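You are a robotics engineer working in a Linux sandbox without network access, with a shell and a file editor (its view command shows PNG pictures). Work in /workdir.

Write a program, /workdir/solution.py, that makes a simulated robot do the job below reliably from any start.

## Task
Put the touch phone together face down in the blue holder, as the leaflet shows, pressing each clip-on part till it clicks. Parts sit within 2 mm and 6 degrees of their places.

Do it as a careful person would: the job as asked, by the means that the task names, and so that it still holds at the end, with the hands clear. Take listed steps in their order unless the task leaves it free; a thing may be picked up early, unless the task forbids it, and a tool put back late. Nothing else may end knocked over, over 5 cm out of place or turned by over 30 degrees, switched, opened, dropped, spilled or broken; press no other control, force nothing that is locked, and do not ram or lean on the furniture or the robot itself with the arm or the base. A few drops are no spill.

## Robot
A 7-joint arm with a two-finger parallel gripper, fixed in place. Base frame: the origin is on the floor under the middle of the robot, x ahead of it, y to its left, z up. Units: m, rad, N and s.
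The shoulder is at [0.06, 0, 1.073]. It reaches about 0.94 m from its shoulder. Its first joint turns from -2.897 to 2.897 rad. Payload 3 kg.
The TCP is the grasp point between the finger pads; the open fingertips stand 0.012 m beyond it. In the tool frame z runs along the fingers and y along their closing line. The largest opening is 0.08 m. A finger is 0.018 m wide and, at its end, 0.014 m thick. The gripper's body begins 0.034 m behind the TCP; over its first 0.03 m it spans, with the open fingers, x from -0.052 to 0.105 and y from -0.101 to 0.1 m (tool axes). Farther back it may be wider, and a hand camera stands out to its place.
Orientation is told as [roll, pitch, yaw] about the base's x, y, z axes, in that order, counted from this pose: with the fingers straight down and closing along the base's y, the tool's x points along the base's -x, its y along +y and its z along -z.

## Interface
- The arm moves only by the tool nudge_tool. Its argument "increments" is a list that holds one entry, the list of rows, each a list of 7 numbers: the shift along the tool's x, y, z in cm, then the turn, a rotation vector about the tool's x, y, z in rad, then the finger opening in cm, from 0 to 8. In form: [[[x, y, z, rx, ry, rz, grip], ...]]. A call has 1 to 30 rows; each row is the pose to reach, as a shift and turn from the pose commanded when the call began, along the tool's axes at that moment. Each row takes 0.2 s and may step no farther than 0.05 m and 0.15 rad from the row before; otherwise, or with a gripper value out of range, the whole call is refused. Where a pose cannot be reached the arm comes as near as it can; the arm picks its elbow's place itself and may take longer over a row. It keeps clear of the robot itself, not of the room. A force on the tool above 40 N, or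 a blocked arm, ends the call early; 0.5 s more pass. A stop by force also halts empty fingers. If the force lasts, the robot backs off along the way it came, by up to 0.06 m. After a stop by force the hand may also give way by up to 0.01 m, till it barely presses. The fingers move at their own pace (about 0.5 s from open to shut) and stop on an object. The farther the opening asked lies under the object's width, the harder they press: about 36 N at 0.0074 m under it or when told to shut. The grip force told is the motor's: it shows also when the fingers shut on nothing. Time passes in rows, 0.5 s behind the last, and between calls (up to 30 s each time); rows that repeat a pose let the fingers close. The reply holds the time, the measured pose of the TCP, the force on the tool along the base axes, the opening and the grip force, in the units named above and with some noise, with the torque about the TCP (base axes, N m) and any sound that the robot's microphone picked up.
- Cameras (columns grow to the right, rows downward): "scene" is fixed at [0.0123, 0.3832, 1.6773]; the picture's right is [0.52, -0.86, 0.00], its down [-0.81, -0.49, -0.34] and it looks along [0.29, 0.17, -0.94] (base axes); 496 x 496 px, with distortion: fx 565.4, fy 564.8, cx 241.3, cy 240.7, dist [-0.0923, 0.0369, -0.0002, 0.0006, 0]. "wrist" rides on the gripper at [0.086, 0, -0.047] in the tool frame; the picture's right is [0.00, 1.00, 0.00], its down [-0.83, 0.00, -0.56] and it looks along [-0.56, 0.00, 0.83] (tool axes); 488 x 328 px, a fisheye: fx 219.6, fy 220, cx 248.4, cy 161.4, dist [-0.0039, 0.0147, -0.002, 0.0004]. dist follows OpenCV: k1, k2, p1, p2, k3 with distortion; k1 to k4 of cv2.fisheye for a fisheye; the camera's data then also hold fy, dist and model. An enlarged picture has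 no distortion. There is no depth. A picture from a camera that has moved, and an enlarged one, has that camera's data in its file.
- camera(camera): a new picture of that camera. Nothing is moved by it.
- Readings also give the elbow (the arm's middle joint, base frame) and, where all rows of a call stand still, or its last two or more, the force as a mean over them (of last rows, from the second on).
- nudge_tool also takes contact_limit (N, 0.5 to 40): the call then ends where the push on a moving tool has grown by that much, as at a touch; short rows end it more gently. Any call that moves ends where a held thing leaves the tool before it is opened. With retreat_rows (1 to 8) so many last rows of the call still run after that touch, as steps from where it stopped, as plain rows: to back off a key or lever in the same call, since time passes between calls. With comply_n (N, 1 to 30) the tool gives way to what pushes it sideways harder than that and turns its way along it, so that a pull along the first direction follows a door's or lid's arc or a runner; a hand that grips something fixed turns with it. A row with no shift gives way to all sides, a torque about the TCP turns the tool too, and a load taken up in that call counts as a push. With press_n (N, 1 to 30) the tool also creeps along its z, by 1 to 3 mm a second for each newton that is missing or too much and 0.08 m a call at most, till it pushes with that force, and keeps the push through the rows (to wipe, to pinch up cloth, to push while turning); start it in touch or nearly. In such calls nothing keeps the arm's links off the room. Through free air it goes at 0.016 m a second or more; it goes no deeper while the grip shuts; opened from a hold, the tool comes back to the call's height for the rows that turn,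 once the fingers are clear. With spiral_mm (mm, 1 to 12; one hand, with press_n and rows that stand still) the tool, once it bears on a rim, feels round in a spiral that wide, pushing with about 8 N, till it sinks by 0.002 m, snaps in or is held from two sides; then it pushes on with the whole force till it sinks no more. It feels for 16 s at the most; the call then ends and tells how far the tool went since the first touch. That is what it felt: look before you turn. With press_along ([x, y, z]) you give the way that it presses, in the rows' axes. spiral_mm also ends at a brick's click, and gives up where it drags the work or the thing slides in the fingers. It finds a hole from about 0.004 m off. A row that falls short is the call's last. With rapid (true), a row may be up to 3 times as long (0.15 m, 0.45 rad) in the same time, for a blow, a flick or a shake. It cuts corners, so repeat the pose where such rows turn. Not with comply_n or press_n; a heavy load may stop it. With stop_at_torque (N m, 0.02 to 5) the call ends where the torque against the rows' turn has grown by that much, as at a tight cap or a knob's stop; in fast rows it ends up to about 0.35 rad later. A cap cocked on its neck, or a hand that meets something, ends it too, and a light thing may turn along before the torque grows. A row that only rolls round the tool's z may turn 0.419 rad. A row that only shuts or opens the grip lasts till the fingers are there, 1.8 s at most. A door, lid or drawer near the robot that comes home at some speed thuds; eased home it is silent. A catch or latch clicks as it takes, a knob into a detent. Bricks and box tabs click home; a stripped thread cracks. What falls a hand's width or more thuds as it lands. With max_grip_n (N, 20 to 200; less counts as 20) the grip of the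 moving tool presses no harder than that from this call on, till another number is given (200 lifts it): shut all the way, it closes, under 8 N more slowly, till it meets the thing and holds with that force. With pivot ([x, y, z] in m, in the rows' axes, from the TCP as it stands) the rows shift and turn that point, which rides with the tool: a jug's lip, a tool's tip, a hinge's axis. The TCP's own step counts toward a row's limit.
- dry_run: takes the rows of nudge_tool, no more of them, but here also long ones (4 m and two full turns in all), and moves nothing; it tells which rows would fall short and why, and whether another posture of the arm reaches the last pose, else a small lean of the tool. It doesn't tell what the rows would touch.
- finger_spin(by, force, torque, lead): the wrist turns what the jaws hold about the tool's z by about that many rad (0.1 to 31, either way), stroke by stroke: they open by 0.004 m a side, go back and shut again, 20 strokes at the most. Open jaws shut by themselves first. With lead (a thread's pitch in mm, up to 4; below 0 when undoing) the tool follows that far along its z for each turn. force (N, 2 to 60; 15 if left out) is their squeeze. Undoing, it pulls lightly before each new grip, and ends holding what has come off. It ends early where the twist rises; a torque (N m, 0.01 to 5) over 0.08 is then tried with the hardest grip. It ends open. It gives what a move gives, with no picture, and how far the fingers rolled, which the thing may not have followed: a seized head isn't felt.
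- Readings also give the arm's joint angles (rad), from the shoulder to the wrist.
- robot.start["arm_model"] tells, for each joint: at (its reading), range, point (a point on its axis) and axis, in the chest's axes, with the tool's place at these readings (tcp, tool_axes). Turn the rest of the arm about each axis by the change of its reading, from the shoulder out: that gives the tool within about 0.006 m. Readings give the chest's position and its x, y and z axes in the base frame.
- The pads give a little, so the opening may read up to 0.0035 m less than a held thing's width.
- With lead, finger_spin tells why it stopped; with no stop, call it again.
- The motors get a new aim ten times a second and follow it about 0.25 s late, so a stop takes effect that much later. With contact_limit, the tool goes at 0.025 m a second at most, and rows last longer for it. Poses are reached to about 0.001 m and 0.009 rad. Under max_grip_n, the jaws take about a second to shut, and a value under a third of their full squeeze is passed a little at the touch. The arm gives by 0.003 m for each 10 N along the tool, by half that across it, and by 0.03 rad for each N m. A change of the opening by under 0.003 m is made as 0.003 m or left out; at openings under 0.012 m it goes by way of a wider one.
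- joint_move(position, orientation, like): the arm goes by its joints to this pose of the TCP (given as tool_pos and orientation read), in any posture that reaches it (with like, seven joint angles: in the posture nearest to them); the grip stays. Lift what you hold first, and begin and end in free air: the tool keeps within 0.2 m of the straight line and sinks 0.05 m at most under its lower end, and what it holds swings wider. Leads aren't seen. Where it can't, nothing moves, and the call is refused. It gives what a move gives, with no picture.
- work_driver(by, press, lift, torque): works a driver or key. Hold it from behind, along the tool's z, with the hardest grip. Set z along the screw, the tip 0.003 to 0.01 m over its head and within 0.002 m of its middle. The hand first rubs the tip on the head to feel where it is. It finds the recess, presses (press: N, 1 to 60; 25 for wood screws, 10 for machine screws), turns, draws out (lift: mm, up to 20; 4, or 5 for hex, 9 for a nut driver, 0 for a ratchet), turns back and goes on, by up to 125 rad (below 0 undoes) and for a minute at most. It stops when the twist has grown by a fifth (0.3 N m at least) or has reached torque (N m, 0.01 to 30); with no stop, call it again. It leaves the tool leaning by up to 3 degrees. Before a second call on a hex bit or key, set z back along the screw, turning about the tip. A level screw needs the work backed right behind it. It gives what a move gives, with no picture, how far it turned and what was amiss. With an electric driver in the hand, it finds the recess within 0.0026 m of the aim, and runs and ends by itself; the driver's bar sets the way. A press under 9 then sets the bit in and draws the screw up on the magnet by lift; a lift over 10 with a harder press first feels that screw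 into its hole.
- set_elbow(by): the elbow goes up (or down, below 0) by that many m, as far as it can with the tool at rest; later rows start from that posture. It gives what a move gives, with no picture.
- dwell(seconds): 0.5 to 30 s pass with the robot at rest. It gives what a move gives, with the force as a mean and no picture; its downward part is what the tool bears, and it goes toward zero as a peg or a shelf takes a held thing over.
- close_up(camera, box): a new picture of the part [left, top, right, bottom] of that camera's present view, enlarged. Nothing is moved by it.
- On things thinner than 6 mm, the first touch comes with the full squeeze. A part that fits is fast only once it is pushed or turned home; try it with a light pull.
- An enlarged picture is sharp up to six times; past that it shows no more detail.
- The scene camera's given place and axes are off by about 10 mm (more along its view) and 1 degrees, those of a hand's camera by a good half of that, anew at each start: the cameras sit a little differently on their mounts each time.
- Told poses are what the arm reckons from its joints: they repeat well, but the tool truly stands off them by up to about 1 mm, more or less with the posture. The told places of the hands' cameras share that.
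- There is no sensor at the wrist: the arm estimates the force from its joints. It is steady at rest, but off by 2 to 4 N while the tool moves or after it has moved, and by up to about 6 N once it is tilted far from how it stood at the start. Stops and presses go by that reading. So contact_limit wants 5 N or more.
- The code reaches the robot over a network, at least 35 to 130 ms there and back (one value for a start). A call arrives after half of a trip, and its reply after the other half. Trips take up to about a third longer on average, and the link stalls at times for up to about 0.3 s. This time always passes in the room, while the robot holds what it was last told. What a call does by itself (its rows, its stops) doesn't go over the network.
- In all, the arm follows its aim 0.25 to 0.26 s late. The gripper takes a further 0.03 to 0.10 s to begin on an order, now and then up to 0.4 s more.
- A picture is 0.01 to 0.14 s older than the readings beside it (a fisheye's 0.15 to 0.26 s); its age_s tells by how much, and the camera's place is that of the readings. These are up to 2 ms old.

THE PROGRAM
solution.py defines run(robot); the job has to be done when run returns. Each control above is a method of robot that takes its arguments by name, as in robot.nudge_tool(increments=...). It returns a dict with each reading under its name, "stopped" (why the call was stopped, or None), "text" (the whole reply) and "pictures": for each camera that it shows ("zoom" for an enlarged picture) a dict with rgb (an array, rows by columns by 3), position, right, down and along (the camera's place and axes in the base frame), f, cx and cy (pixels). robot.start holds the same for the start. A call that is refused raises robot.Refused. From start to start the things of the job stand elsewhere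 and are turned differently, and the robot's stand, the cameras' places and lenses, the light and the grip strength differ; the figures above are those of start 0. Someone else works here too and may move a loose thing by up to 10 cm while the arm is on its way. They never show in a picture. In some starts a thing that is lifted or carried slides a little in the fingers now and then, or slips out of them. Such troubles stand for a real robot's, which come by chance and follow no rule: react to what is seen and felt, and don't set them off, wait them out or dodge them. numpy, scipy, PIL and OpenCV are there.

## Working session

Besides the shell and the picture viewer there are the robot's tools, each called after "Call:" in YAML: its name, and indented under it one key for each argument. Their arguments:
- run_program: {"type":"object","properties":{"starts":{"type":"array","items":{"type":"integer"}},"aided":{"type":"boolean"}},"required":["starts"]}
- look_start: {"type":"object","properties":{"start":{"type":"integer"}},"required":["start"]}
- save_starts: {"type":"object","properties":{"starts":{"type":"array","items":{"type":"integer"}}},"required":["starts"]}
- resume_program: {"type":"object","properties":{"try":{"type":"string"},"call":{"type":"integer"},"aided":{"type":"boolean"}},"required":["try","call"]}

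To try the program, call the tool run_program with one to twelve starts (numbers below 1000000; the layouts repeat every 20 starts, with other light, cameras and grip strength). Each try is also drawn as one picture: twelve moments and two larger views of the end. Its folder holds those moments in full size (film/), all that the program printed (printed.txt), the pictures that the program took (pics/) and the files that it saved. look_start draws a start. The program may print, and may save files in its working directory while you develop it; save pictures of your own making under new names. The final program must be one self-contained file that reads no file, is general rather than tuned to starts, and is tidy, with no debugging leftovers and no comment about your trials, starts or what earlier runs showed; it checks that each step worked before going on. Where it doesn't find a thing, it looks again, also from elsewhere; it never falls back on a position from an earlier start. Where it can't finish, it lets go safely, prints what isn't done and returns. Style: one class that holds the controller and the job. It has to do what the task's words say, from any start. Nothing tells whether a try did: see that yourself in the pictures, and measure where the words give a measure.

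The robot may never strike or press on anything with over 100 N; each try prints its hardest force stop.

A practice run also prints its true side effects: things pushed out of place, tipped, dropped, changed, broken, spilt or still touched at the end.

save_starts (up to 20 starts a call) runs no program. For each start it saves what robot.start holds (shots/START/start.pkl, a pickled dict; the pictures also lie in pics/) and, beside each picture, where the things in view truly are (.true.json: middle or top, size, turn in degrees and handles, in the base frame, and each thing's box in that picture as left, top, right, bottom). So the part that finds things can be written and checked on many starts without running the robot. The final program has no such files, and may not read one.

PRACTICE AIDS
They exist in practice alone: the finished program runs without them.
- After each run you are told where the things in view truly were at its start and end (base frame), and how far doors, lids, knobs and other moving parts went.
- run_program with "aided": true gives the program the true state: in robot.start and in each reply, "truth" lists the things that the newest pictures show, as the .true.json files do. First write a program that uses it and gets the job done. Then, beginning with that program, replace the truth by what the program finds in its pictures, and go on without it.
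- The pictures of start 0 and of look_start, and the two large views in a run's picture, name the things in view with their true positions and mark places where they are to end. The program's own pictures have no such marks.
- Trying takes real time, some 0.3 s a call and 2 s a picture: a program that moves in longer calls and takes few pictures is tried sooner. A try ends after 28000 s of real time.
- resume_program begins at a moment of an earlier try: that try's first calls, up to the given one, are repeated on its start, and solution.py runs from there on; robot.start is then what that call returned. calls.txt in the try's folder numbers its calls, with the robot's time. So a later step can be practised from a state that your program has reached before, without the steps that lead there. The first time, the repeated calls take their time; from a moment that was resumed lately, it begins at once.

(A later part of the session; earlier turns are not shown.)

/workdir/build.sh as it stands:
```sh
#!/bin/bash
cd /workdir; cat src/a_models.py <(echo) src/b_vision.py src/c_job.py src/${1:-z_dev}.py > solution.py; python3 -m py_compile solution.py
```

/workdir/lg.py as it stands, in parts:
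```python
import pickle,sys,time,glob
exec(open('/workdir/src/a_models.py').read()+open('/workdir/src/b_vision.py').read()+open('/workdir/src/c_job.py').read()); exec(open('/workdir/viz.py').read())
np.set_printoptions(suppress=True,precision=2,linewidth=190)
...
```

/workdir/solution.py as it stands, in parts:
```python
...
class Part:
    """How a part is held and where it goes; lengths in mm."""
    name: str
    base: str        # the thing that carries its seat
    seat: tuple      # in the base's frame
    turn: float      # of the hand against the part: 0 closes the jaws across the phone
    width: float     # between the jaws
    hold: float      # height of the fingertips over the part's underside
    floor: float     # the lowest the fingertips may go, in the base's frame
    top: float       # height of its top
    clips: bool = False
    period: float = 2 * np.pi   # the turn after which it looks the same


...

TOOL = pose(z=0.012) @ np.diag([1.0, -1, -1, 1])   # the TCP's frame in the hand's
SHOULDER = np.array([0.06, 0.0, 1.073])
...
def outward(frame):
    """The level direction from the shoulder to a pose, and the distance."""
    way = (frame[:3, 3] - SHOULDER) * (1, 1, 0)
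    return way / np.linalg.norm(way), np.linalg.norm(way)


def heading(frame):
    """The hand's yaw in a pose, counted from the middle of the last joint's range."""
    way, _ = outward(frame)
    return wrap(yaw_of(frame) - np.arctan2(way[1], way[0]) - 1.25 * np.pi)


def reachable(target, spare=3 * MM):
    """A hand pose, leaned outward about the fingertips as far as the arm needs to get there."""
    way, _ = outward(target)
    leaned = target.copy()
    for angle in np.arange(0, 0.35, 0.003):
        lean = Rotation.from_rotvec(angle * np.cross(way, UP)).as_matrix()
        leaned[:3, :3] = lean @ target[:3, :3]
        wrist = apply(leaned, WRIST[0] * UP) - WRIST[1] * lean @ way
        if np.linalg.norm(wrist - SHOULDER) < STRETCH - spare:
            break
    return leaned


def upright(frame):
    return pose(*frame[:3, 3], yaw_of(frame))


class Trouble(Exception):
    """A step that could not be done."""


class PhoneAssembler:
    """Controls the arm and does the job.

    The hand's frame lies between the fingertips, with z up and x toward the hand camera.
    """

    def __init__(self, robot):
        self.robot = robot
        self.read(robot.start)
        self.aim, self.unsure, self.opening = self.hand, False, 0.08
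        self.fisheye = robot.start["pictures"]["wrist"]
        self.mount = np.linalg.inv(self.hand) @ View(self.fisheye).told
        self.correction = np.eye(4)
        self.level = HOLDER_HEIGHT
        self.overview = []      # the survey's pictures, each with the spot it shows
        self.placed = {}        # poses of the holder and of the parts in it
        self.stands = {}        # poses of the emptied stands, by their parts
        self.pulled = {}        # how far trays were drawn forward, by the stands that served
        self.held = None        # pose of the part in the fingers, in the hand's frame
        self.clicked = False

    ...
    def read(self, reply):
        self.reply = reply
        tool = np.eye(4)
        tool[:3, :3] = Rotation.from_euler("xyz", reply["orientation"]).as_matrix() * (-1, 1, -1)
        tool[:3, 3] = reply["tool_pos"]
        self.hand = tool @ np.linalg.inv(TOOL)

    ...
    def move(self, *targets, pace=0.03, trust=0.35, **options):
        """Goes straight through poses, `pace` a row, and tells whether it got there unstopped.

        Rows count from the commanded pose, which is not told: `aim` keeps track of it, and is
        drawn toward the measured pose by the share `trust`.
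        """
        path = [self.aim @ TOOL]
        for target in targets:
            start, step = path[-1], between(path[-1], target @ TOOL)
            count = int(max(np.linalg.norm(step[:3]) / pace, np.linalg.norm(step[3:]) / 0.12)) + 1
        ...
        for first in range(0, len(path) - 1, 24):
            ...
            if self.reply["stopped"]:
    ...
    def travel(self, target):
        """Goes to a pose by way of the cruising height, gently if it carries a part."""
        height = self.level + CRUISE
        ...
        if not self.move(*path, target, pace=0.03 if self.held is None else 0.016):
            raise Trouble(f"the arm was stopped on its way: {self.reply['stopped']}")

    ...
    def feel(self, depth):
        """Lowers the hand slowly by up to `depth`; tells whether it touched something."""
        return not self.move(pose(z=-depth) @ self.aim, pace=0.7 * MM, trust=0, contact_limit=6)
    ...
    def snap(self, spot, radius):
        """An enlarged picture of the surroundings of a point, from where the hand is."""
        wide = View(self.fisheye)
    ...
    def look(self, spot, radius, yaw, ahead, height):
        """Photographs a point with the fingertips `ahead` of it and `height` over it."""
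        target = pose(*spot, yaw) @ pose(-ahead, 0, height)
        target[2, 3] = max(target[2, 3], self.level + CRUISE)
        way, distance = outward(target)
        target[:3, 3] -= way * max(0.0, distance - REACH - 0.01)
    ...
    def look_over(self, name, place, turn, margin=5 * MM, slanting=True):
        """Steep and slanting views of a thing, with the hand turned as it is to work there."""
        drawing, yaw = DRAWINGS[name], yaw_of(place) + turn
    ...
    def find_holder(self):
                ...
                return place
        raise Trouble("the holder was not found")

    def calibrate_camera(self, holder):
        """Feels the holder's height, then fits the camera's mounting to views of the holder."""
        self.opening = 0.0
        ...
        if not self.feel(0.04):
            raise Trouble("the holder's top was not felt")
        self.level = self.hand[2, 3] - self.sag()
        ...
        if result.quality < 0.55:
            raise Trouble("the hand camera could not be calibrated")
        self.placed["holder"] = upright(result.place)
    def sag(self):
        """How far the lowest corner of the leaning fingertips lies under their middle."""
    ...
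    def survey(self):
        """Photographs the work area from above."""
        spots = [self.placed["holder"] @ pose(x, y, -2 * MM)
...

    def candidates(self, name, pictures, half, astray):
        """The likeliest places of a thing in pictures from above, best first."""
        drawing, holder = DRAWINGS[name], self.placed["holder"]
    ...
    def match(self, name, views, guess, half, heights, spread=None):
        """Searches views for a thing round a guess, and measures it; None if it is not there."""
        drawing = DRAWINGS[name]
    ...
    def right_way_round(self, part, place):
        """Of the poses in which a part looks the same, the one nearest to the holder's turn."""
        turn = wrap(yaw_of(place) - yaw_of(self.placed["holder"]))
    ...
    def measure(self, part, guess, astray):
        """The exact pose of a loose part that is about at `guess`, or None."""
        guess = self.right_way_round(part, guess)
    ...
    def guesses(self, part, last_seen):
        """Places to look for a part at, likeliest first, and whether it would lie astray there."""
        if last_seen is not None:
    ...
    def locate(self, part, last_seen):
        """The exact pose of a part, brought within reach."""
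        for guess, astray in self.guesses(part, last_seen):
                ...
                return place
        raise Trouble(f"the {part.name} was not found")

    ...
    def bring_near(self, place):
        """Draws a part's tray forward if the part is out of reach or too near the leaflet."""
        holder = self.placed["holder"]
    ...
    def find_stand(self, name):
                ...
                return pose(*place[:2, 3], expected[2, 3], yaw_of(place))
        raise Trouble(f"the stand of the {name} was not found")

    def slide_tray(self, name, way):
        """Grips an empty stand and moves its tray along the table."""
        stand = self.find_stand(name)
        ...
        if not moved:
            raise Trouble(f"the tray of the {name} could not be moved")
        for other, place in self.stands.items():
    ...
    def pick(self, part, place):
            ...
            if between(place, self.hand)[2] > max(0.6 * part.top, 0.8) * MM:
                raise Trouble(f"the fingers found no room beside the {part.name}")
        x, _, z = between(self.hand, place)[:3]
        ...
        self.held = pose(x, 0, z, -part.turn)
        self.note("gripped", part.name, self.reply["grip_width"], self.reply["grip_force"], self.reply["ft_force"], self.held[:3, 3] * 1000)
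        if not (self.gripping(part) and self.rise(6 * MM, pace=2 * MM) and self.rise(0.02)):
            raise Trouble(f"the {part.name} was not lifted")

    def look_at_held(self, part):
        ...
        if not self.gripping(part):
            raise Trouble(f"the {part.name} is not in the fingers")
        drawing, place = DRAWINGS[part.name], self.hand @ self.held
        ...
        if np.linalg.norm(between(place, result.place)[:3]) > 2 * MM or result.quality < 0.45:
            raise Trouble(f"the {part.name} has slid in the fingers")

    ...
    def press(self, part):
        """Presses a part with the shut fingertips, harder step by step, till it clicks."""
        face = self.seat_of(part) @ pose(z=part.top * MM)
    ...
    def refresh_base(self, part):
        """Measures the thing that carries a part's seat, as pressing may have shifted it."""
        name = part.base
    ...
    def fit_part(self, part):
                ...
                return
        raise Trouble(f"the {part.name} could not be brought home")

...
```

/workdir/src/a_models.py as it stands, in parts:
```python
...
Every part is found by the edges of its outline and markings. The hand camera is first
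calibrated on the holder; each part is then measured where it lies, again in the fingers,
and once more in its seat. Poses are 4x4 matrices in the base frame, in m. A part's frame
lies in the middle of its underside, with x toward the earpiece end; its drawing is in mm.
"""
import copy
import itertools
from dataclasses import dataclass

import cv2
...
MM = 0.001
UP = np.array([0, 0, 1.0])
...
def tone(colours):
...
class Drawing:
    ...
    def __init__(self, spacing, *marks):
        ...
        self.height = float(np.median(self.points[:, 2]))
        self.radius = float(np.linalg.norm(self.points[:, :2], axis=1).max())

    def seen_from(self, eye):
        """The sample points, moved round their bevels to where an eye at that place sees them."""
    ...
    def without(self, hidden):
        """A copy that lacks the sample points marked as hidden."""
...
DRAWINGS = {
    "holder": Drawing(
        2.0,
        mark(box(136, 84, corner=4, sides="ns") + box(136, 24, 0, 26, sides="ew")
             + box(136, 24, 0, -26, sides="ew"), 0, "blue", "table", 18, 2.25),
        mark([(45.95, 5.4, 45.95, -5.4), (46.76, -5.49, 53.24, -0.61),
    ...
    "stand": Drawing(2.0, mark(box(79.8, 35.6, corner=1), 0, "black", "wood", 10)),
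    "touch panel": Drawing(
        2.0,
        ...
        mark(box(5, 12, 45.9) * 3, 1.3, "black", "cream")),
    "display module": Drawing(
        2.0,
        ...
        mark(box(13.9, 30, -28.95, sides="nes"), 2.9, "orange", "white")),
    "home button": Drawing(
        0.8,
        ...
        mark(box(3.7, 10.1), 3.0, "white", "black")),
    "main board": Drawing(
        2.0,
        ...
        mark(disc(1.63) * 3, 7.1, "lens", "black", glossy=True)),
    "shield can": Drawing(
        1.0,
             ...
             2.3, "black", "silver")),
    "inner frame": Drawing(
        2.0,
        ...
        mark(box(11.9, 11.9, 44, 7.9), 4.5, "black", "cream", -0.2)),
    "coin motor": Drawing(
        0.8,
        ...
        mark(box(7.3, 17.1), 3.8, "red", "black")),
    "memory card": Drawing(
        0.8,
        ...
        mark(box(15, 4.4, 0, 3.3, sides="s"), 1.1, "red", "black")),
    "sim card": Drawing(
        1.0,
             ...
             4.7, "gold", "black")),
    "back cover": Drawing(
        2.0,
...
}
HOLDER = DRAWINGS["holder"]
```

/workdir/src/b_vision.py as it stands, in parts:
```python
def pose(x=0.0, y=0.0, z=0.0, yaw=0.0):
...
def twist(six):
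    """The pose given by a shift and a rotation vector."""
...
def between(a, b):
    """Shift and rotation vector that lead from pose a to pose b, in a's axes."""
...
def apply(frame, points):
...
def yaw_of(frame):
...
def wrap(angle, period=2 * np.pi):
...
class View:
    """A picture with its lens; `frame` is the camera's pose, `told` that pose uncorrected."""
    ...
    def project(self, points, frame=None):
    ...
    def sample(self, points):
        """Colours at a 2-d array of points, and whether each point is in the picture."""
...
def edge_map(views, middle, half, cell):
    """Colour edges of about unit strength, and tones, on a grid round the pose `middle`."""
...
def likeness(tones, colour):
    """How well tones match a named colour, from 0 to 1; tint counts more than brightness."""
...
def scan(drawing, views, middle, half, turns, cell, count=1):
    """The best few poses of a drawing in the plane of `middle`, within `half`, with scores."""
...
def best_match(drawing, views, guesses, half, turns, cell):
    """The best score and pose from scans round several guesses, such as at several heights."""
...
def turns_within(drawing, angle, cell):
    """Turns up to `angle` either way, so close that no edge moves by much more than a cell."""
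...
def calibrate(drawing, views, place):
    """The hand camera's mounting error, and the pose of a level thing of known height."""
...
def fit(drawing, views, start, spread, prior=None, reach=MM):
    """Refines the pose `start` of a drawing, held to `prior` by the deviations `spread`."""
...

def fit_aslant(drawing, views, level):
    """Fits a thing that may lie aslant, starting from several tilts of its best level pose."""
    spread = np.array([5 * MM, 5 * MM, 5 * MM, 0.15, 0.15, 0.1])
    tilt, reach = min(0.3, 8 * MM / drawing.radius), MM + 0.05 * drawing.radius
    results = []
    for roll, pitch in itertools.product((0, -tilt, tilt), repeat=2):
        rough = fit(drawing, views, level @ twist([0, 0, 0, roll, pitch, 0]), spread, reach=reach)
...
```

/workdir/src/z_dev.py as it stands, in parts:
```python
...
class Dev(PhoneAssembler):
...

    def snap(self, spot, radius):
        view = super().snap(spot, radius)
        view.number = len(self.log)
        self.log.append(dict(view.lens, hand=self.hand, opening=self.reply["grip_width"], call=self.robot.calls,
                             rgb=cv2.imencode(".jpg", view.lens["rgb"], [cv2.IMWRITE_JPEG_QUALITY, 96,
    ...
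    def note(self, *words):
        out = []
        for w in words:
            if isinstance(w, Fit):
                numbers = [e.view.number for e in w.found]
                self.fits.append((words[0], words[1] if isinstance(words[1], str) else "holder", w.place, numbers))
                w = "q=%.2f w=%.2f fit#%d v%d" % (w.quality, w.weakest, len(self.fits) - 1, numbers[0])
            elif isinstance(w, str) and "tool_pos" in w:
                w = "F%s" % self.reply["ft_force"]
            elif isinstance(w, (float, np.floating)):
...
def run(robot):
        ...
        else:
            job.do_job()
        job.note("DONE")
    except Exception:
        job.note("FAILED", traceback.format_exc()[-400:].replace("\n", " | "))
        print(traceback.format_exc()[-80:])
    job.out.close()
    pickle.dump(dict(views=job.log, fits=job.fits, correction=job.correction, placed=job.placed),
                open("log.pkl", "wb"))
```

```bash
cd /workdir && python3 - <<'E'
import re
s=open('src/b_vision.py').read()
s=s.replace("\n\n\n\n\ndef fit_aslant","\n\n\ndef fit_aslant")
s=s.rstrip()+'''


def slide_between(drawing, place, before, after):
    """How far a thing's face has shifted along x between two views from the same place."""
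    cell = (0.4 if drawing.large else 0.15) * MM
    face = pose(*apply(place, drawing.height * UP))
    outline = (apply(place, drawing.points) - face[:3, 3])[:, :2] / cell
    reach, rim = round(7 * MM / cell), 2 * round(0.7 * MM / cell) + 1
    half = np.abs(outline).max(axis=0).astype(int) + (reach + 1, 1)
    first, second = (edge_map([view], face, half, cell)[0][..., :3] for view in (before, after))
    mask = np.zeros(first.shape[:2], np.uint8)
    cv2.fillConvexPoly(mask, cv2.convexHull((outline + half).astype(np.int32)), 1)
    first *= (np.linalg.norm(first, axis=-1) * cv2.erode(mask, np.ones((rim, rim))))[..., None]
    return (cv2.matchTemplate(second, first[:, reach:-reach], cv2.TM_CCORR).argmax() - reach) * cell
'''
open('src/b_vision.py','w').write(s)
s=open('src/a_models.py').read()
s=s.replace("""        self.radius = float(np.linalg.norm(self.points[:, :2], axis=1).max())
""","""        self.radius = float(np.linalg.norm(self.points[:, :2], axis=1).max())
        self.large = self.radius > 0.025
""")
s=s.replace("import itertools\n","import itertools\nimport time\n")
open('src/a_models.py','w').write(s)
E
cat > src/c_job.py <<'E'


@dataclass
class Part:
    """How a part is held and where it goes; lengths in mm."""
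    name: str
    base: str        # the thing that carries its seat
    seat: tuple      # in the base's frame
    turn: float      # of the hand against the part: 0 closes the jaws across the phone
    width: float     # between the jaws
    hold: float      # height of the fingertips over the part's underside
    floor: float     # the lowest the fingertips may go, in the base's frame
    top: float       # height of its top
    clips: bool = False
    period: float = 2 * np.pi   # the turn after which it looks the same

    @property
    def drawing(self):
        return DRAWINGS[self.name]


ALONG = -np.pi / 2
PARTS = [
    Part("touch panel", "holder", (0, 0, 0), 0, 58, -0.5, 0.9, 4.5),
    Part("display module", "touch panel", (0, 0, 1.4), 0, 49.6, -1.4, 5.3, 3.0),
    Part("home button", "touch panel", (-45.9, 0, 1.4), ALONG, 8, -1.2, 7.6, 3.0, period=np.pi),
    Part("earpiece", "touch panel", (45.9, 0, 1.4), ALONG, 6, -1.2, 7.6, 3.0, period=np.pi),
    Part("main board", "touch panel", (0, 0, 4.5), 0, 49.6, -3.0, 5.3, 1.2),
    Part("camera", "main board", (44, 8, 1.2), 0, 9, 0.5, 3.9, 7.1, True, np.pi / 2),
    Part("shield can", "main board", (-2, 0, 1.2), 0, 18, -2.0, 2.1, 2.3, True, np.pi),
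    Part("inner frame", "touch panel", (0, 0, 4.5), 0, 58, 0.3, 5.0, 4.5, True),
    Part("coin motor", "inner frame", (43.9, -13, 4.5), ALONG, 10, -1.0, 7.8, 3.3, period=0.01),
    Part("ringer", "inner frame", (-45.9, 0, 4.5), ALONG, 10, -0.5, 6.8, 3.8, period=np.pi),
    Part("memory card", "inner frame", (24, 15, 6.1), 0, 11, -3.1, 8.0, 1.1, True),
    Part("sim card", "inner frame", (24, -11, 6.1), 0, 25, -3.2, 8.0, 0.85, True),
    Part("battery", "inner frame", (-12, 0, 4.5), 0, 37.6, 0.0, 6.8, 4.7, True),
    Part("back cover", "inner frame", (0, 0, 5.5), 0, 58, 0.3, 6.0, 5.3, True),
]

TOOL = pose(z=0.012) @ np.diag([1.0, -1, -1, 1])   # the TCP's frame in the hand's
SHOULDER = np.array([0.06, 0.0, 1.073])
STRETCH = 0.7194       # from the shoulder to the wrist, with the elbow straight
WRIST = 0.219, 0.088   # the wrist's height over the fingertips, and its offset toward the shoulder
REACH = 0.785          # level distance from the shoulder at which the hand works with ease
HOLDER_HEIGHT = 0.758  # a first guess; it is then felt
CRUISE = 0.026         # height of the fingertips over the holder while the hand travels
BEHIND = 0.012         # the leaflet leaves the hand this much room behind the holder's middle
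PROUD = 1.3 * MM       # a clip-on part stands this much too high until it has clicked

# How far a pose may differ from the expected one: x, y, z, roll, pitch, yaw.
LYING = np.array([2 * MM, 2 * MM, 1 * MM, 0.002, 0.002, 0.05])
SEATED = np.array([0.5 * MM, 0.5 * MM, 0.1 * MM, 0.001, 0.001, 0.01])
LOOSE = np.array([1 * MM, 1 * MM, 1 * MM, 0.05, 0.05, 0.05])
HELD = np.array([0.6 * MM, 0.4 * MM, 0.15 * MM, 0.005, 0.01, 0.01])


def outward(frame):
    """The level direction from the shoulder to a pose, and the distance."""
    way = (frame[:3, 3] - SHOULDER) * (1, 1, 0)
    return way / np.linalg.norm(way), np.linalg.norm(way)


def bearing(frame):
    way, _ = outward(frame)
    return np.arctan2(way[1], way[0])


def heading(frame):
    """The hand's yaw in a pose, counted from the middle of the last joint's range."""
    return wrap(yaw_of(frame) - bearing(frame) - 1.25 * np.pi)


def reachable(target, spare=3 * MM):
    """A hand pose, leaned outward about the fingertips as far as the arm needs to get there."""
    way, _ = outward(target)
    leaned = target.copy()
    for angle in np.arange(0, 0.35, 0.003):
        lean = Rotation.from_rotvec(angle * np.cross(way, UP)).as_matrix()
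        leaned[:3, :3] = lean @ target[:3, :3]
        wrist = apply(leaned, WRIST[0] * UP) - WRIST[1] * lean @ way
        if np.linalg.norm(wrist - SHOULDER) < STRETCH - spare:
            break
    return leaned


def upright(frame):
    return pose(*frame[:3, 3], yaw_of(frame))


def apart(a, b):
    """The level distance between two poses."""
    return np.linalg.norm(a[:2, 3] - b[:2, 3])


class Trouble(Exception):
    """A step that could not be done."""


class PhoneAssembler:
    """Controls the arm and does the job.

    The hand's frame lies between the fingertips, with z up and x toward the hand camera.
    """

    def __init__(self, robot):
        self.robot = robot
        self.clicked = False
        self.read(robot.start)
        self.aim, self.unsure, self.opening = self.hand, False, 0.08
        self.fisheye = robot.start["pictures"]["wrist"]
        self.mount = np.linalg.inv(self.hand) @ View(self.fisheye).told
        self.correction = np.eye(4)
        self.level = HOLDER_HEIGHT
        self.overview = []      # the survey's pictures, each with the spot it shows
        self.placed = {}        # poses of the holder and of the parts in it
        self.stands = {}        # poses of the emptied stands, by their parts
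        self.pulled = {}        # how far trays were drawn forward, by the stands that served
        self.held = None        # pose of the part in the fingers, in the hand's frame
        self.first_look = None  # its picture from before it was lifted

    def note(self, *words):
        pass

    # Moving

    def listen(self, reply):
        self.clicked |= any(line.startswith("heard") and ("snap" in line or "click" in line)
                            for line in reply["text"].splitlines())
        return reply

    def read(self, reply):
        self.reply = self.listen(reply)
        tool = np.eye(4)
        tool[:3, :3] = Rotation.from_euler("xyz", reply["orientation"]).as_matrix() * (-1, 1, -1)
        tool[:3, 3] = reply["tool_pos"]
        self.hand = tool @ np.linalg.inv(TOOL)

    def nudge(self, steps, **options):
        rows = [[*map(float, step[:3] * 100), *map(float, step[3:]), self.opening * 100]
                for step in steps]
        self.read(self.robot.nudge_tool(increments=[rows], **options))

    def move(self, *targets, pace=0.03, trust=0.35, **options):
        """Goes straight through poses, `pace` a row, and tells whether it got there unstopped.

        Rows count from the commanded pose, which is not told: `aim` keeps track of it, and is
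        drawn toward the measured pose by the share `trust`.
        """
        path = [self.aim @ TOOL]
        for target in targets:
            start, step = path[-1], between(path[-1], target @ TOOL)
            count = int(max(np.linalg.norm(step[:3]) / pace, np.linalg.norm(step[3:]) / 0.12)) + 1
            path += [start @ twist(step * min(k / count, 1)) for k in range(1, count + 2)]
        for first in range(0, len(path) - 1, 24):
            rows = path[first + 1:first + 25]
            self.nudge([between(path[first], row) for row in rows + rows[-1:]], **options)
            if self.reply["stopped"]:
                self.aim, self.unsure = self.hand, True
                return False
        error = between(targets[-1], self.hand)
        if self.unsure or (trust and np.linalg.norm(error[:3]) > 2.5 * MM):
            trust, self.unsure = 1, False
        self.aim = targets[-1] @ twist(error * trust)
        return True

    def rise(self, height, pace=0.01):
        return self.move(pose(z=height) @ self.aim, pace=pace)

    def swing(self, target):
        """Swings the arm by its joints, high over the table, till it faces a pose at ease."""
        if self.hand[2, 3] < self.level + 0.18:
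            back = -outward(self.hand)[0] * max(0.0, outward(self.hand)[1] - 0.55)
            self.move(pose(z=0.05) @ self.aim,
                      pose(*back[:2], self.level + 0.22 - self.aim[2, 3]) @ self.aim)
        ready = pose(*SHOULDER + 0.46 * outward(target)[0] - 0.05 * UP, yaw_of(target))
        tool = ready @ TOOL
        angles = Rotation.from_matrix(tool[:3, :3] * (-1, 1, -1)).as_euler("xyz")
        like = np.array([bearing(ready), -0.25, 0, 2.45, 0, 0.95, -heading(ready) - np.pi / 4])
        try:
            self.read(self.robot.joint_move(position=tool[:3, 3].tolist(),
                                            orientation=angles.tolist(), like=like.tolist()))
        except self.robot.Refused:
            return
        self.aim, self.unsure = self.hand, True

    def travel(self, target):
        """Goes to a pose by way of the cruising height, gently if it carries a part."""
        height = self.level + CRUISE
        for _ in range(2):
            first, last = (pose(z=max(0.0, height - end[2, 3])) @ end for end in (self.aim, target))
            path = [first] if first[2, 3] > self.aim[2, 3] + 3 * MM else []
            turn = heading(target) - heading(first)
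            if abs(turn) > 2.8:
                path.append(reachable(upright(first) @ pose(yaw=turn / 2)))
            if target[2, 3] < height:
                path.append(last)
            if not self.move(*path, target, pace=0.03 if self.held is None else 0.016):
                raise Trouble(f"the arm was stopped on its way: {self.reply['stopped']}")
            error = between(target, self.hand)
            if np.linalg.norm(error[:3]) < 0.02 and np.linalg.norm(error[3:]) < 0.2:
                return
            self.note("SHORT", error * 1000)
            self.swing(target)
        raise Trouble("a place is out of the arm's reach")

    def settle(self, target, within):
        """Comes down onto a pose, and anew while the joints stick too far off it along x, y or z.

        Tells whether the way was free.
        """
        for attempt in range(6):
            path = [target @ pose(z=4 * MM)] if attempt else []
            if not self.move(*path, target, pace=2.5 * MM, contact_limit=7):
                return False
            error = between(target, self.hand)
            self.note("settle", error * 1000)
            if np.all(np.abs(error[:3]) < np.multiply(within, MM * (1 + 0.15 * attempt))):
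                break
        return True

    def set_opening(self, opening, **options):
        self.opening = float(np.clip(opening, 0, 0.08))
        self.nudge([np.zeros(6)] * 6, **options)

    def feel(self, depth):
        """Lowers the hand slowly by up to `depth`; tells whether it touched something."""
        return not self.move(pose(z=-depth) @ self.aim, pace=0.7 * MM, trust=0, contact_limit=6)

    # Looking

    def close_up(self, spot, radius):
        """An enlarged picture of the surroundings of a point, from where the hand is."""
        wide = View(self.fisheye)
        wide.frame = self.hand @ self.mount @ self.correction
        size = np.array(wide.rgb.shape[1::-1])
        middle = np.clip(wide.project(spot), 30, size - 30)
        distance = np.linalg.norm(spot - wide.frame[:3, 3])
        half = max(30, wide.lens["f"] * np.arctan(radius / distance))
        corners = np.r_[np.maximum(middle - half, 0), np.minimum(middle + half, size)]
        reply = self.listen(self.robot.close_up(camera="wrist", box=[int(c) for c in corners]))
        return View(reply["pictures"]["zoom"], self.correction)

    def look(self, spot, radius, yaw, ahead, height):
        """Photographs a point with the fingertips `ahead` of it and `height` over it.

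        A picture is older than the pose told with it, so it counts only if the arm stood still.
        """
        target = pose(*spot, yaw) @ pose(-ahead, 0, height)
        target[2, 3] = max(target[2, 3], self.level + CRUISE)
        way, distance = outward(target)
        target[:3, 3] -= way * max(0.0, distance - REACH - 0.01)
        self.opening = 0.08
        self.travel(target)
        for _ in range(3):
            time.sleep(0.3)
            view = self.close_up(spot, radius)
            drift = between(self.hand @ self.mount, view.told)
            self.note("drift", drift * 1000)
            if np.linalg.norm(drift[:3] + 0.1 * np.cross(drift[3:], UP)) < 0.55 * MM:
                self.mount = self.mount @ twist(0.07 * drift)
                break
            self.read(self.robot.dwell(seconds=0.5))
        return view

    def look_over(self, drawing, place, turn, margin=5 * MM, slanting=True):
        """Steep and slanting views of a thing, with the hand turned as it is to work there."""
        yaw, middle = yaw_of(place) + turn, apply(place, drawing.height * UP)
        if drawing.radius > 0.045:
            ends = [apply(place, (x, 0, drawing.height)) for x in (-0.028, 0.028)]
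            views = [self.look(end, 0.042 + margin, yaw, 0.06, 0.05) for end in ends]
        else:
            views = [self.look(middle, drawing.radius + margin, yaw, 0.065, 0.04)]
        if slanting:
            views.append(self.look(middle, 0.8 * drawing.radius + margin, yaw, 0.0, 0.03))
        return views

    def wide_views(self):
        """Pictures of the table from both cameras, with the arm in one place after another."""
        yield View(self.robot.start["pictures"]["scene"])
        for angle in (1.0, 0.3, 1.7, -0.4, -1.1):
            self.swing(pose(*SHOULDER, angle) @ pose(0.5, yaw=np.pi))
            for camera in ("scene", "wrist"):
                yield View(self.robot.camera(camera=camera)["pictures"][camera])

    def find_holder(self):
        """Finds the holder in a wide view and confirms it from above."""
        outline = HOLDER.without(HOLDER.mark > 0)
        for wide in self.wide_views():
            eye, sight = wide.frame[:3, 3], wide.frame[:3, 2]
            middle = pose(*eye + sight * (self.level - eye[2]) / sight[2])
            for score, guess in scan(outline, [wide], middle, (0.55, 0.55),
                                     np.radians(np.arange(0, 180, 4)), 3 * MM, count=4):
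                colours, seen = wide.sample(apply(guess, outline.points * 0.7)[None])
                blue = np.mean(likeness(tone(colours), "blue") * seen)
                way, distance = outward(guess)
                if score < 0.45 or blue < 0.4 or not 0.3 < distance < 0.87:
                    continue
                if guess[:3, 1] @ way < 0:
                    guess = guess @ pose(yaw=np.pi)
                self.swing(guess @ pose(yaw=ALONG))
                view = self.look(guess[:3, 3], 0.11, yaw_of(guess) + ALONG, 0.02, 0.15)
                guesses = [guess @ pose(z=z * MM, yaw=yaw) for z in (-5, 0, 5) for yaw in (0, np.pi)]
                score, place = best_match(HOLDER, [view], guesses, (0.05, 0.05),
                                          turns_within(HOLDER, 0.14, MM), MM)
                self.note("holder", score, place[:3, 3] * 1000, np.degrees(yaw_of(place)), outward(place)[1] * 1000)
                if score > 0.42:
                    return place
        raise Trouble("the holder was not found")

    def calibrate_camera(self, holder):
        """Feels the holder's height, then fits the camera's mounting to views of the holder."""
        self.opening = 0.0
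        self.travel(pose(z=0.04) @ reachable(holder @ pose(y=-0.012, z=-0.02), 5 * MM))
        if not self.feel(0.04):
            raise Trouble("the holder's top was not felt")
        self.level = holder[2, 3] = self.hand[2, 3] - sag(self.hand, 0)
        self.note("level", self.level, self.reply["ft_force"])
        views = [self.look(apply(holder, (x, 0, 0)), 0.075, yaw_of(holder) + turn, ahead, height)
                 for turn in (0.3, ALONG)
                 for x, ahead, height in ((0.0, 0.07, 0.11), (0.03, 0.06, 0.05), (-0.03, 0.06, 0.05),
                                          (0.02, -0.01, 0.04), (0.0, -0.02, 0.09))]
        self.correction, result = calibrate(HOLDER, views, holder)
        self.note("calibrated", between(np.eye(4), self.correction) * 1000, result)
        if result.quality < 0.55:
            raise Trouble("the hand camera could not be calibrated")
        self.placed["holder"] = upright(result.place)

    def survey(self):
        """Photographs the work area from above."""
        rows = (-0.01, (0.2, 0.01, -0.18)), (-0.14, (-0.18, 0.01, 0.2))
        spots = [self.placed["holder"] @ pose(x, y, -2 * MM) for y, xs in rows for x in xs]
        self.overview = [(spot, self.look(spot[:3, 3], 0.115, yaw_of(spot) + ALONG, 0.03, 0.15))
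                         for spot in spots]

    def candidates(self, drawing, pictures, half=(0.115, 0.1), astray=False):
        """The likeliest places of a thing in pictures from above, best first."""
        holder = self.placed["holder"]
        cell = (1.5 if drawing.large else 0.8) * MM
        turns = turns_within(drawing, np.pi if astray else 0.2, cell)
        peaks = [peak for spot, view in pictures for z in ((-12, 0, 12) if astray else (0,))
                 for peak in scan(drawing, [view], spot @ pose(z=z * MM), half, turns, cell, 2)]
        chosen = []
        for score, place in sorted(peaks, key=lambda peak: -peak[0]):
            new = all(apart(place, other) > 0.012 for _, other in chosen)
            if score > 0.4 and new and between(holder, place)[1] < 0.08:
                chosen.append((score, place))
        self.note("candidates", " ".join("%.2f%s" % (s, between(holder, p)[[0, 1, 2, 5]] * 1000) for s, p in chosen[:3]))
        return [place for _, place in chosen[:3]]

    def match(self, drawing, views, guess, half, heights, spread=None):
        """Searches views for a thing round a guess, and measures it; None if it is not there."""
        cell = (0.6 if drawing.large else 0.3) * MM
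        score, near = best_match(drawing, views, [guess @ pose(z=z * MM) for z in heights],
                                 (half, half), turns_within(drawing, 0.15, cell), cell)
        if spread is None:
            result = fit_aslant(drawing, views, near)
            score, _ = scan(drawing, views, result.place, (cell, cell), [0], cell)[0]
        else:
            result = fit(drawing, views, near, spread, reach=0.8 * MM)
        self.note("match", drawing, score, between(guess, result.place) * 1000, result)
        sure = score > 0.55 and result.quality > 0.7 and result.weakest > 0.5
        return result.place if sure else None

    def right_way_round(self, part, place):
        """Of the poses in which a part looks the same, the one nearest to the holder's turn."""
        turn = wrap(yaw_of(place) - yaw_of(self.placed["holder"]))
        return place @ pose(yaw=wrap(turn, part.period) - turn)

    def measure(self, part, guess, astray):
        """The exact pose of a loose part that is about at `guess`, or None."""
        guess = self.right_way_round(part, guess)
        if astray:
            guess[2, 3] = self.level - 3 * MM
            views = self.look_over(part.drawing, guess, part.turn, 15 * MM)
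            place = self.match(part.drawing, views, guess, 12 * MM, np.arange(-16, 18, 1.2))
        else:
            views = self.look_over(part.drawing, guess, part.turn, 7 * MM)
            place = self.match(part.drawing, views, guess, 6 * MM, np.arange(-1.6, 1.7, 0.8), LYING)
        return None if place is None else self.right_way_round(part, place)

    def inspect(self, part):
        """The pose of a part if it lies in or about its seat, else None."""
        seat = self.seat_of(part)
        views = self.look_over(part.drawing, seat, part.turn)
        for spread in (LOOSE, None):
            place = self.match(part.drawing, views, seat, 4 * MM, np.arange(0, 4.1, 0.7), spread)
            if place is not None:
                return self.right_way_round(part, place)
        return None

    def guesses(self, part, last_seen):
        """Places to look for a part at, likeliest first, and whether it would lie astray there."""
        if last_seen is not None:
            for stand in self.stands.values():
                if apart(stand, last_seen) < 0.01:
                    yield stand, False
            spot = pose(*last_seen[:2, 3], self.level - 2 * MM, yaw_of(self.placed["holder"]))
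            radius = part.drawing.radius + 0.04
            for turn in (ALONG, 0):
                view = self.look(spot[:3, 3], radius, yaw_of(spot) + turn, 0.08, radius + 0.01)
                for guess in self.candidates(part.drawing, [(spot, view)], (0.04, 0.04), True)[:2]:
                    yield guess, True
        elif self.overview:
            for guess in self.candidates(part.drawing, self.overview)[:2]:
                yield guess, False
        for astray in (False, True):
            self.survey()
            for guess in self.candidates(part.drawing, self.overview, astray=astray):
                yield guess, astray

    def locate(self, part, last_seen):
        """The exact pose of a part, brought within reach."""
        if last_seen is not None and apart(last_seen, self.seat_of(part)) < 0.015:
            place = self.inspect(part)
            if place is not None:
                return place
        for guess, astray in self.guesses(part, last_seen):
            place = self.measure(part, guess, astray)
            shift = None if place is None or astray else self.bring_near(place)
            if shift is not None:
                place = self.measure(part, shift @ place, astray)
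            if place is not None:
                if not astray:
                    self.stands.setdefault(part.name, upright(place))
                return place
        raise Trouble(f"the {part.name} was not found")

    # Trays

    def bring_near(self, place):
        """Draws a part's tray forward if the part is out of reach or too near the leaflet."""
        holder = self.placed["holder"]
        forward = -holder[:3, 1]
        x, y = between(holder, place)[:2]
        distance = max(0.0, y - BEHIND)
        while outward(pose(*forward * distance) @ place)[1] > REACH and distance < 0.13:
            distance += 2 * MM
        name = "touch panel" if x < 0 else "inner frame"
        if distance < 3 * MM or name not in self.stands or abs(x) < 0.1:
            return None
        self.note("pull", distance)
        self.slide_tray(name, forward * (distance + 3 * MM))
        return pose(*forward * (distance + 3 * MM))

    def find_stand(self, name):
        """The exact pose of a large part's empty stand."""
        expected = self.stands[name]
        for attempt in range(3):
            guess = expected
            if attempt:
                self.survey()
                guess = min(self.candidates(STAND, self.overview), default=expected,
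                            key=lambda place: apart(expected, place))
            views = self.look_over(STAND, guess, 0, 10 * MM)
            place = self.match(STAND, views, guess, 8 * MM, np.arange(-1, 5.1, 1), LYING)
            if place is not None:
                return pose(*place[:2, 3], expected[2, 3], yaw_of(place))
        raise Trouble(f"the stand of the {name} was not found")

    def slide_tray(self, name, way):
        """Grips an empty stand and moves its tray along the table."""
        stand = self.find_stand(name)
        self.opening = 0.06
        self.travel(reachable(pose(z=8 * MM) @ stand))
        self.feel(13 * MM)
        self.set_opening(0, max_grip_n=20)
        width = self.reply["grip_width"]
        self.note("stand", width)
        moved = 0.032 < width < 0.039 and self.move(pose(*way) @ self.aim, pace=0.008, trust=0)
        self.set_opening(width + 0.012)
        self.rise(0.02)
        self.overview = []
        if not moved:
            raise Trouble(f"the tray of the {name} could not be moved")
        for other, place in self.stands.items():
            if abs(between(stand, place)[0]) < 0.04:
                self.stands[other] = pose(*way) @ place
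        self.stands[name] = pose(*way) @ stand
        self.pulled[name] = self.pulled.get(name, 0) + way

    # Parts

    def seat_of(self, part):
        return self.placed[part.base] @ pose(*np.multiply(part.seat, MM))

    def floor_of(self, part):
        return apply(self.placed[part.base], part.floor * MM * UP)[2]

    def gripping(self, part):
        return abs(self.reply["grip_width"] / MM - part.width + 1) < 2.5

    def look_at_held(self, part):
        """A picture of the part in the fingers, with the camera's pose in the hand's frame."""
        if not self.gripping(part):
            raise Trouble(f"the {part.name} is not in the fingers")
        view = self.close_up(apply(self.hand @ self.held, part.drawing.height * UP),
                             0.85 * part.drawing.radius + 7 * MM)
        view.frame = self.mount @ self.correction
        return view

    def check_hold(self, part):
        """Makes sure that a part still lies in the fingers as it was gripped."""
        time.sleep(0.2)
        view = self.look_at_held(part)
        slide = slide_between(part.drawing, self.held, self.first_look, view)
        self.note("hold", part.name, slide * 1000, view)
        if abs(slide) > 0.7 * MM:
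            raise Trouble(f"the {part.name} has slid in the fingers")

    def pick(self, part, place):
        """Grips a part, with the hand set square to it, measures it in the fingers and lifts it."""
        grip = reachable(place @ pose(z=part.hold * MM, yaw=part.turn))
        if np.all(np.abs(between(self.placed["holder"], place)[:2]) < (0.056, 0.029)):
            grip[2, 3] = max(grip[2, 3], self.floor_of(part))
        self.opening = min(0.08, (part.width + 10) * MM)
        self.travel(grip @ pose(z=0.012 - min(part.hold, 0) * MM))
        if not self.settle(grip, (0.8, 0.4, 0.4)):
            self.note("touched", between(place, self.hand) * 1000)
            if between(place, self.hand)[2] > max(0.6 * part.top, 0.8) * MM:
                raise Trouble(f"the fingers found no room beside the {part.name}")
        self.set_opening(0, max_grip_n=20)
        x, _, z = between(self.hand, place)[:3]
        self.held = pose(x, 0, z, -part.turn)
        self.note("gripped", part.name, self.reply["grip_width"], self.reply["grip_force"], self.reply["ft_force"], self.held[:3, 3] * 1000)
        self.first_look = self.look_at_held(part)
        x, y, _ = apply(self.held, part.drawing.points).T
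        covered = (np.abs(y) > (part.width / 2 - 0.9) * MM) & (np.abs(x) < 0.025)
        spread = HELD[[1, 0, 2, 4, 3, 5]] if part.turn else HELD
        result = fit(part.drawing.without(covered), [self.first_look], self.held, spread)
        self.note("held", part.name, self.reply["grip_width"], between(self.held, result.place) * 1000, result)
        if result.quality > 0.45:
            self.held = result.place
        if not (self.rise(7 * MM, pace=2 * MM) and self.rise(0.02)):
            raise Trouble(f"the {part.name} was not lifted")

    def put(self, part):
        """Carries a part over its seat and lowers it as far as the fingers have room."""
        down = self.seat_of(part) @ pose(z=PROUD * part.clips) @ np.linalg.inv(self.held)
        lowest = max(down[2, 3], self.floor_of(part)) + sag(reachable(down), part.width * MM)
        start = max(down[2, 3] + (8 if part.base == "holder" else 4.5) * MM, lowest + 2 * MM)
        down = reachable(down)
        self.travel(pose(z=start + 8 * MM - down[2, 3]) @ down)
        self.check_hold(part)
        if not self.settle(pose(z=start - down[2, 3]) @ down, (0.28, 0.28, 1)):
            raise Trouble(f"the {part.name} did not get down to its seat")
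        touched = self.feel(self.hand[2, 3] - lowest)
        self.note("lowered", part.name, touched, between(down, self.hand) * 1000, (self.hand[2, 3] - lowest) * 1000, self.reply["ft_force"])
        if not self.clicked:
            self.check_hold(part)

    def set_down(self, part):
        """Lays the part in the fingers on its stand, or on a larger one if it is very small."""
        own = part.drawing.radius > 0.007 and part.name in self.stands
        stand = self.stands.get(part.name if own else "touch panel")
        if stand is not None:
            down = reachable(upright(stand @ np.linalg.inv(self.held)))
            self.travel(pose(z=0.014) @ down)
            self.settle(pose(z=6 * MM) @ down, (0.5, 0.5, 1))
            self.feel(self.hand[2, 3] - down[2, 3] - 0.3 * MM)

    def let_go(self):
        if self.opening == 0:
            self.set_opening(self.reply["grip_width"] + 6 * MM)
        self.held = None
        self.rise(9 * MM, pace=3 * MM)

    def carry(self, part, place):
        """Takes a part to its seat, or back to a stand if it slides; tells where it was left."""
        lifted = False
        try:
            self.pick(part, place)
            lifted = True
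            self.put(part)
        except Trouble as trouble:
            self.note("TROUBLE", trouble, between(self.placed["holder"], self.hand) * 1000)
            if lifted:
                self.read(self.robot.dwell(seconds=0.5))
                if self.gripping(part) and not self.clicked:
                    with contextlib.suppress(Trouble):
                        self.set_down(part)
        left = self.hand if lifted else place
        self.let_go()
        return left

    def is_seated(self, part, place):
        seat = self.seat_of(part)
        points = part.drawing.points
        offsets = apply(np.linalg.inv(seat) @ place, points) - points
        if apart(seat, place) < 0.02: self.note("seated", part.name, between(seat, place) * 1000, offsets[:, 2].max() * 1000)
        return (apart(seat, place) < 1.4 * MM and np.abs(offsets[:, :2]).max() < 2 * MM
                and abs(between(seat, place)[5]) < 0.075
                and offsets[:, 2].max() < 1.3 * MM + PROUD * part.clips)

    def is_near_seat(self, part, place):
        seat = self.seat_of(part)
        return (apart(seat, place) < 4 * MM + 0.25 * part.drawing.radius
                and abs(between(seat, place)[5]) < 0.5)

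    def coax(self, part, place, attempt):
        """Slides a part into its seat under a light touch of the shut fingertips."""
        seat, face = self.seat_of(part), place @ pose(z=part.top * MM)
        slope = np.linalg.norm(place[2, :2]) * min(0.7 * part.drawing.radius, 8 * MM)
        touch = reachable(upright(pose(z=slope) @ face), 5 * MM)
        touch[2, 3] += sag(touch, 0)
        down = pose(z=-((1.5 if part.clips else 2.5) + 0.6 * attempt) * MM) @ touch
        way = (seat - face)[:2, 3] * (1 + 0.5 * MM / max(apart(seat, face), 0.5 * MM))
        end = pose(*way) @ down @ pose(yaw=wrap(yaw_of(seat) - yaw_of(place)))
        self.opening = 0.0
        self.travel(pose(z=8 * MM) @ touch)
        if self.settle(pose(z=2.5 * MM) @ touch, (0.7, 0.7, 0.5)):
            self.move(down, end, pace=0.6 * MM, trust=0, contact_limit=15)
        self.note("COAXED", part.name, between(end, self.hand) * 1000, self.reply["ft_force"])
        self.rise(0.012, pace=3 * MM)

    def press(self, part):
        """Presses a part with the shut fingertips, harder step by step, till it clicks."""
        face = self.seat_of(part) @ pose(z=part.top * MM)
        over = pose(z=0.024) @ reachable(pose(z=-0.02) @ face, 5 * MM)
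        self.opening = 0.0
        self.travel(pose(z=4 * MM) @ over)
        self.settle(over, (1, 1, 1))
        rest = np.array(self.reply["ft_force"])
        step = np.array([0, 0, -6.5 * MM])
        for force in (12, 18, 23, 27, 30, 33, 34, 34):
            self.unsure = False
            stopped = not self.move(pose(*step) @ self.aim, pace=1.5 * MM, trust=0)
            felt = np.array(self.reply["ft_force"]) - rest
            self.note("press", part.name, (self.hand[2, 3] - face[2, 3]) * 1000, felt, self.clicked)
            if self.clicked or stopped or self.hand[2, 3] < face[2, 3] - 3 * MM:
                break
            step = np.r_[felt[:2] * 0.12, max(felt[2] - force, -10) * 0.4] * MM
        self.unsure = True
        self.move(pose(z=face[2, 3] + 0.015 - self.aim[2, 3]) @ self.aim, pace=4 * MM)

    def refresh_base(self, part):
        """Measures the thing that carries a part's seat, as pressing may have shifted it."""
        drawing, place = DRAWINGS[part.base], self.placed[part.base]
        result = fit(drawing, self.look_over(drawing, place, part.turn, slanting=False), place, SEATED)
        self.note("base", part.base, between(place, result.place) * 1000, result)
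        self.placed[part.base] = pose(*result.place[:2, 3], place[2, 3], yaw_of(result.place))

    def fit_part(self, part):
        """Brings a part home, looking after each step at where it lies."""
        self.refresh_base(part)
        seat, last_seen, nudges, self.clicked = self.seat_of(part), None, 0, False
        for _ in range(12):
            place = self.locate(part, last_seen)
            if self.is_seated(part, place) or (self.clicked and self.is_near_seat(part, place)):
                if part.clips:
                    self.press(part)
                if self.clicked or not part.clips:
                    x, y, _, _, _, turn = between(seat, place)
                    self.placed[part.name] = seat @ pose(x, y, 0, turn)
                    return
            if self.is_near_seat(part, place) and nudges < 4:
                self.coax(part, place, nudges)
                last_seen, nudges = seat, nudges + 1
            else:
                last_seen, nudges = self.carry(part, place), 0
        raise Trouble(f"the {part.name} could not be brought home")

    def assemble(self):
        self.calibrate_camera(self.find_holder())
        for part in PARTS:
            self.fit_part(part)

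    def tidy_up(self):
        """Puts the trays back where they stood and takes the hand clear."""
        self.let_go()
        for name, way in list(self.pulled.items()):
            self.slide_tray(name, -way)
        if "holder" in self.placed:
            self.travel(self.placed["holder"] @ pose(0, -0.1, 0.15))

    def do_job(self):
        for step in (self.assemble, self.tidy_up):
            try:
                step()
            except (Trouble, self.robot.Refused) as trouble:
                print(f"Stopped: {trouble}.")
        missing = [part.name for part in PARTS if part.name not in self.placed]
        print(f"Not fitted: {', '.join(missing)}." if missing else "The phone is put together.")
E
python3 - <<'E'
s=open('/workdir/src/c_job.py').read()
s=s.replace('''def upright(frame):''','''def sag(frame, opening):
    """How far the lowest corner of the leaning fingertips lies under their middle."""
    return np.abs(frame[2, :2]) @ (0.007, opening / 2 + 0.008)


def upright(frame):''')
open('/workdir/src/c_job.py','w').write(s)
s=open('/workdir/src/a_models.py').read()
s=s.replace('import copy\n','import contextlib\nimport copy\n').replace('HOLDER = DRAWINGS["holder"]','HOLDER, STAND = DRAWINGS["holder"], DRAWINGS["stand"]')
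open('/workdir/src/a_models.py','w').write(s)
s=open('/workdir/src/z_dev.py').read()
s=s.replace('''    def snap(self, spot, radius):
        view = super().snap(spot, radius)''','''    def close_up(self, spot, radius):
        view = super().close_up(spot, radius)''')
s=s.replace('''        out = []
        for w in words:
''','''        out = []
        words = [next(k for k, v in DRAWINGS.items() if v is w) if isinstance(w, Drawing) else "v%d" % w.number if isinstance(w, View) else w for w in words]
        for w in words:
''')
s=s.replace('''            job.do_job()
''','''            job.assemble()
            job.tidy_up()
''')
s=s.replace('''        print(traceback.format_exc()[-80:])
''','''        print(traceback.format_exc()[-80:])
        with contextlib.suppress(Exception):
            job.tidy_up()
''')
open('/workdir/src/z_dev.py','w').write(s)
E
./build.sh && python3 -m pyflakes solution.py 2>&1 | head
```

```text
python3.13: No module named pyflakes
```

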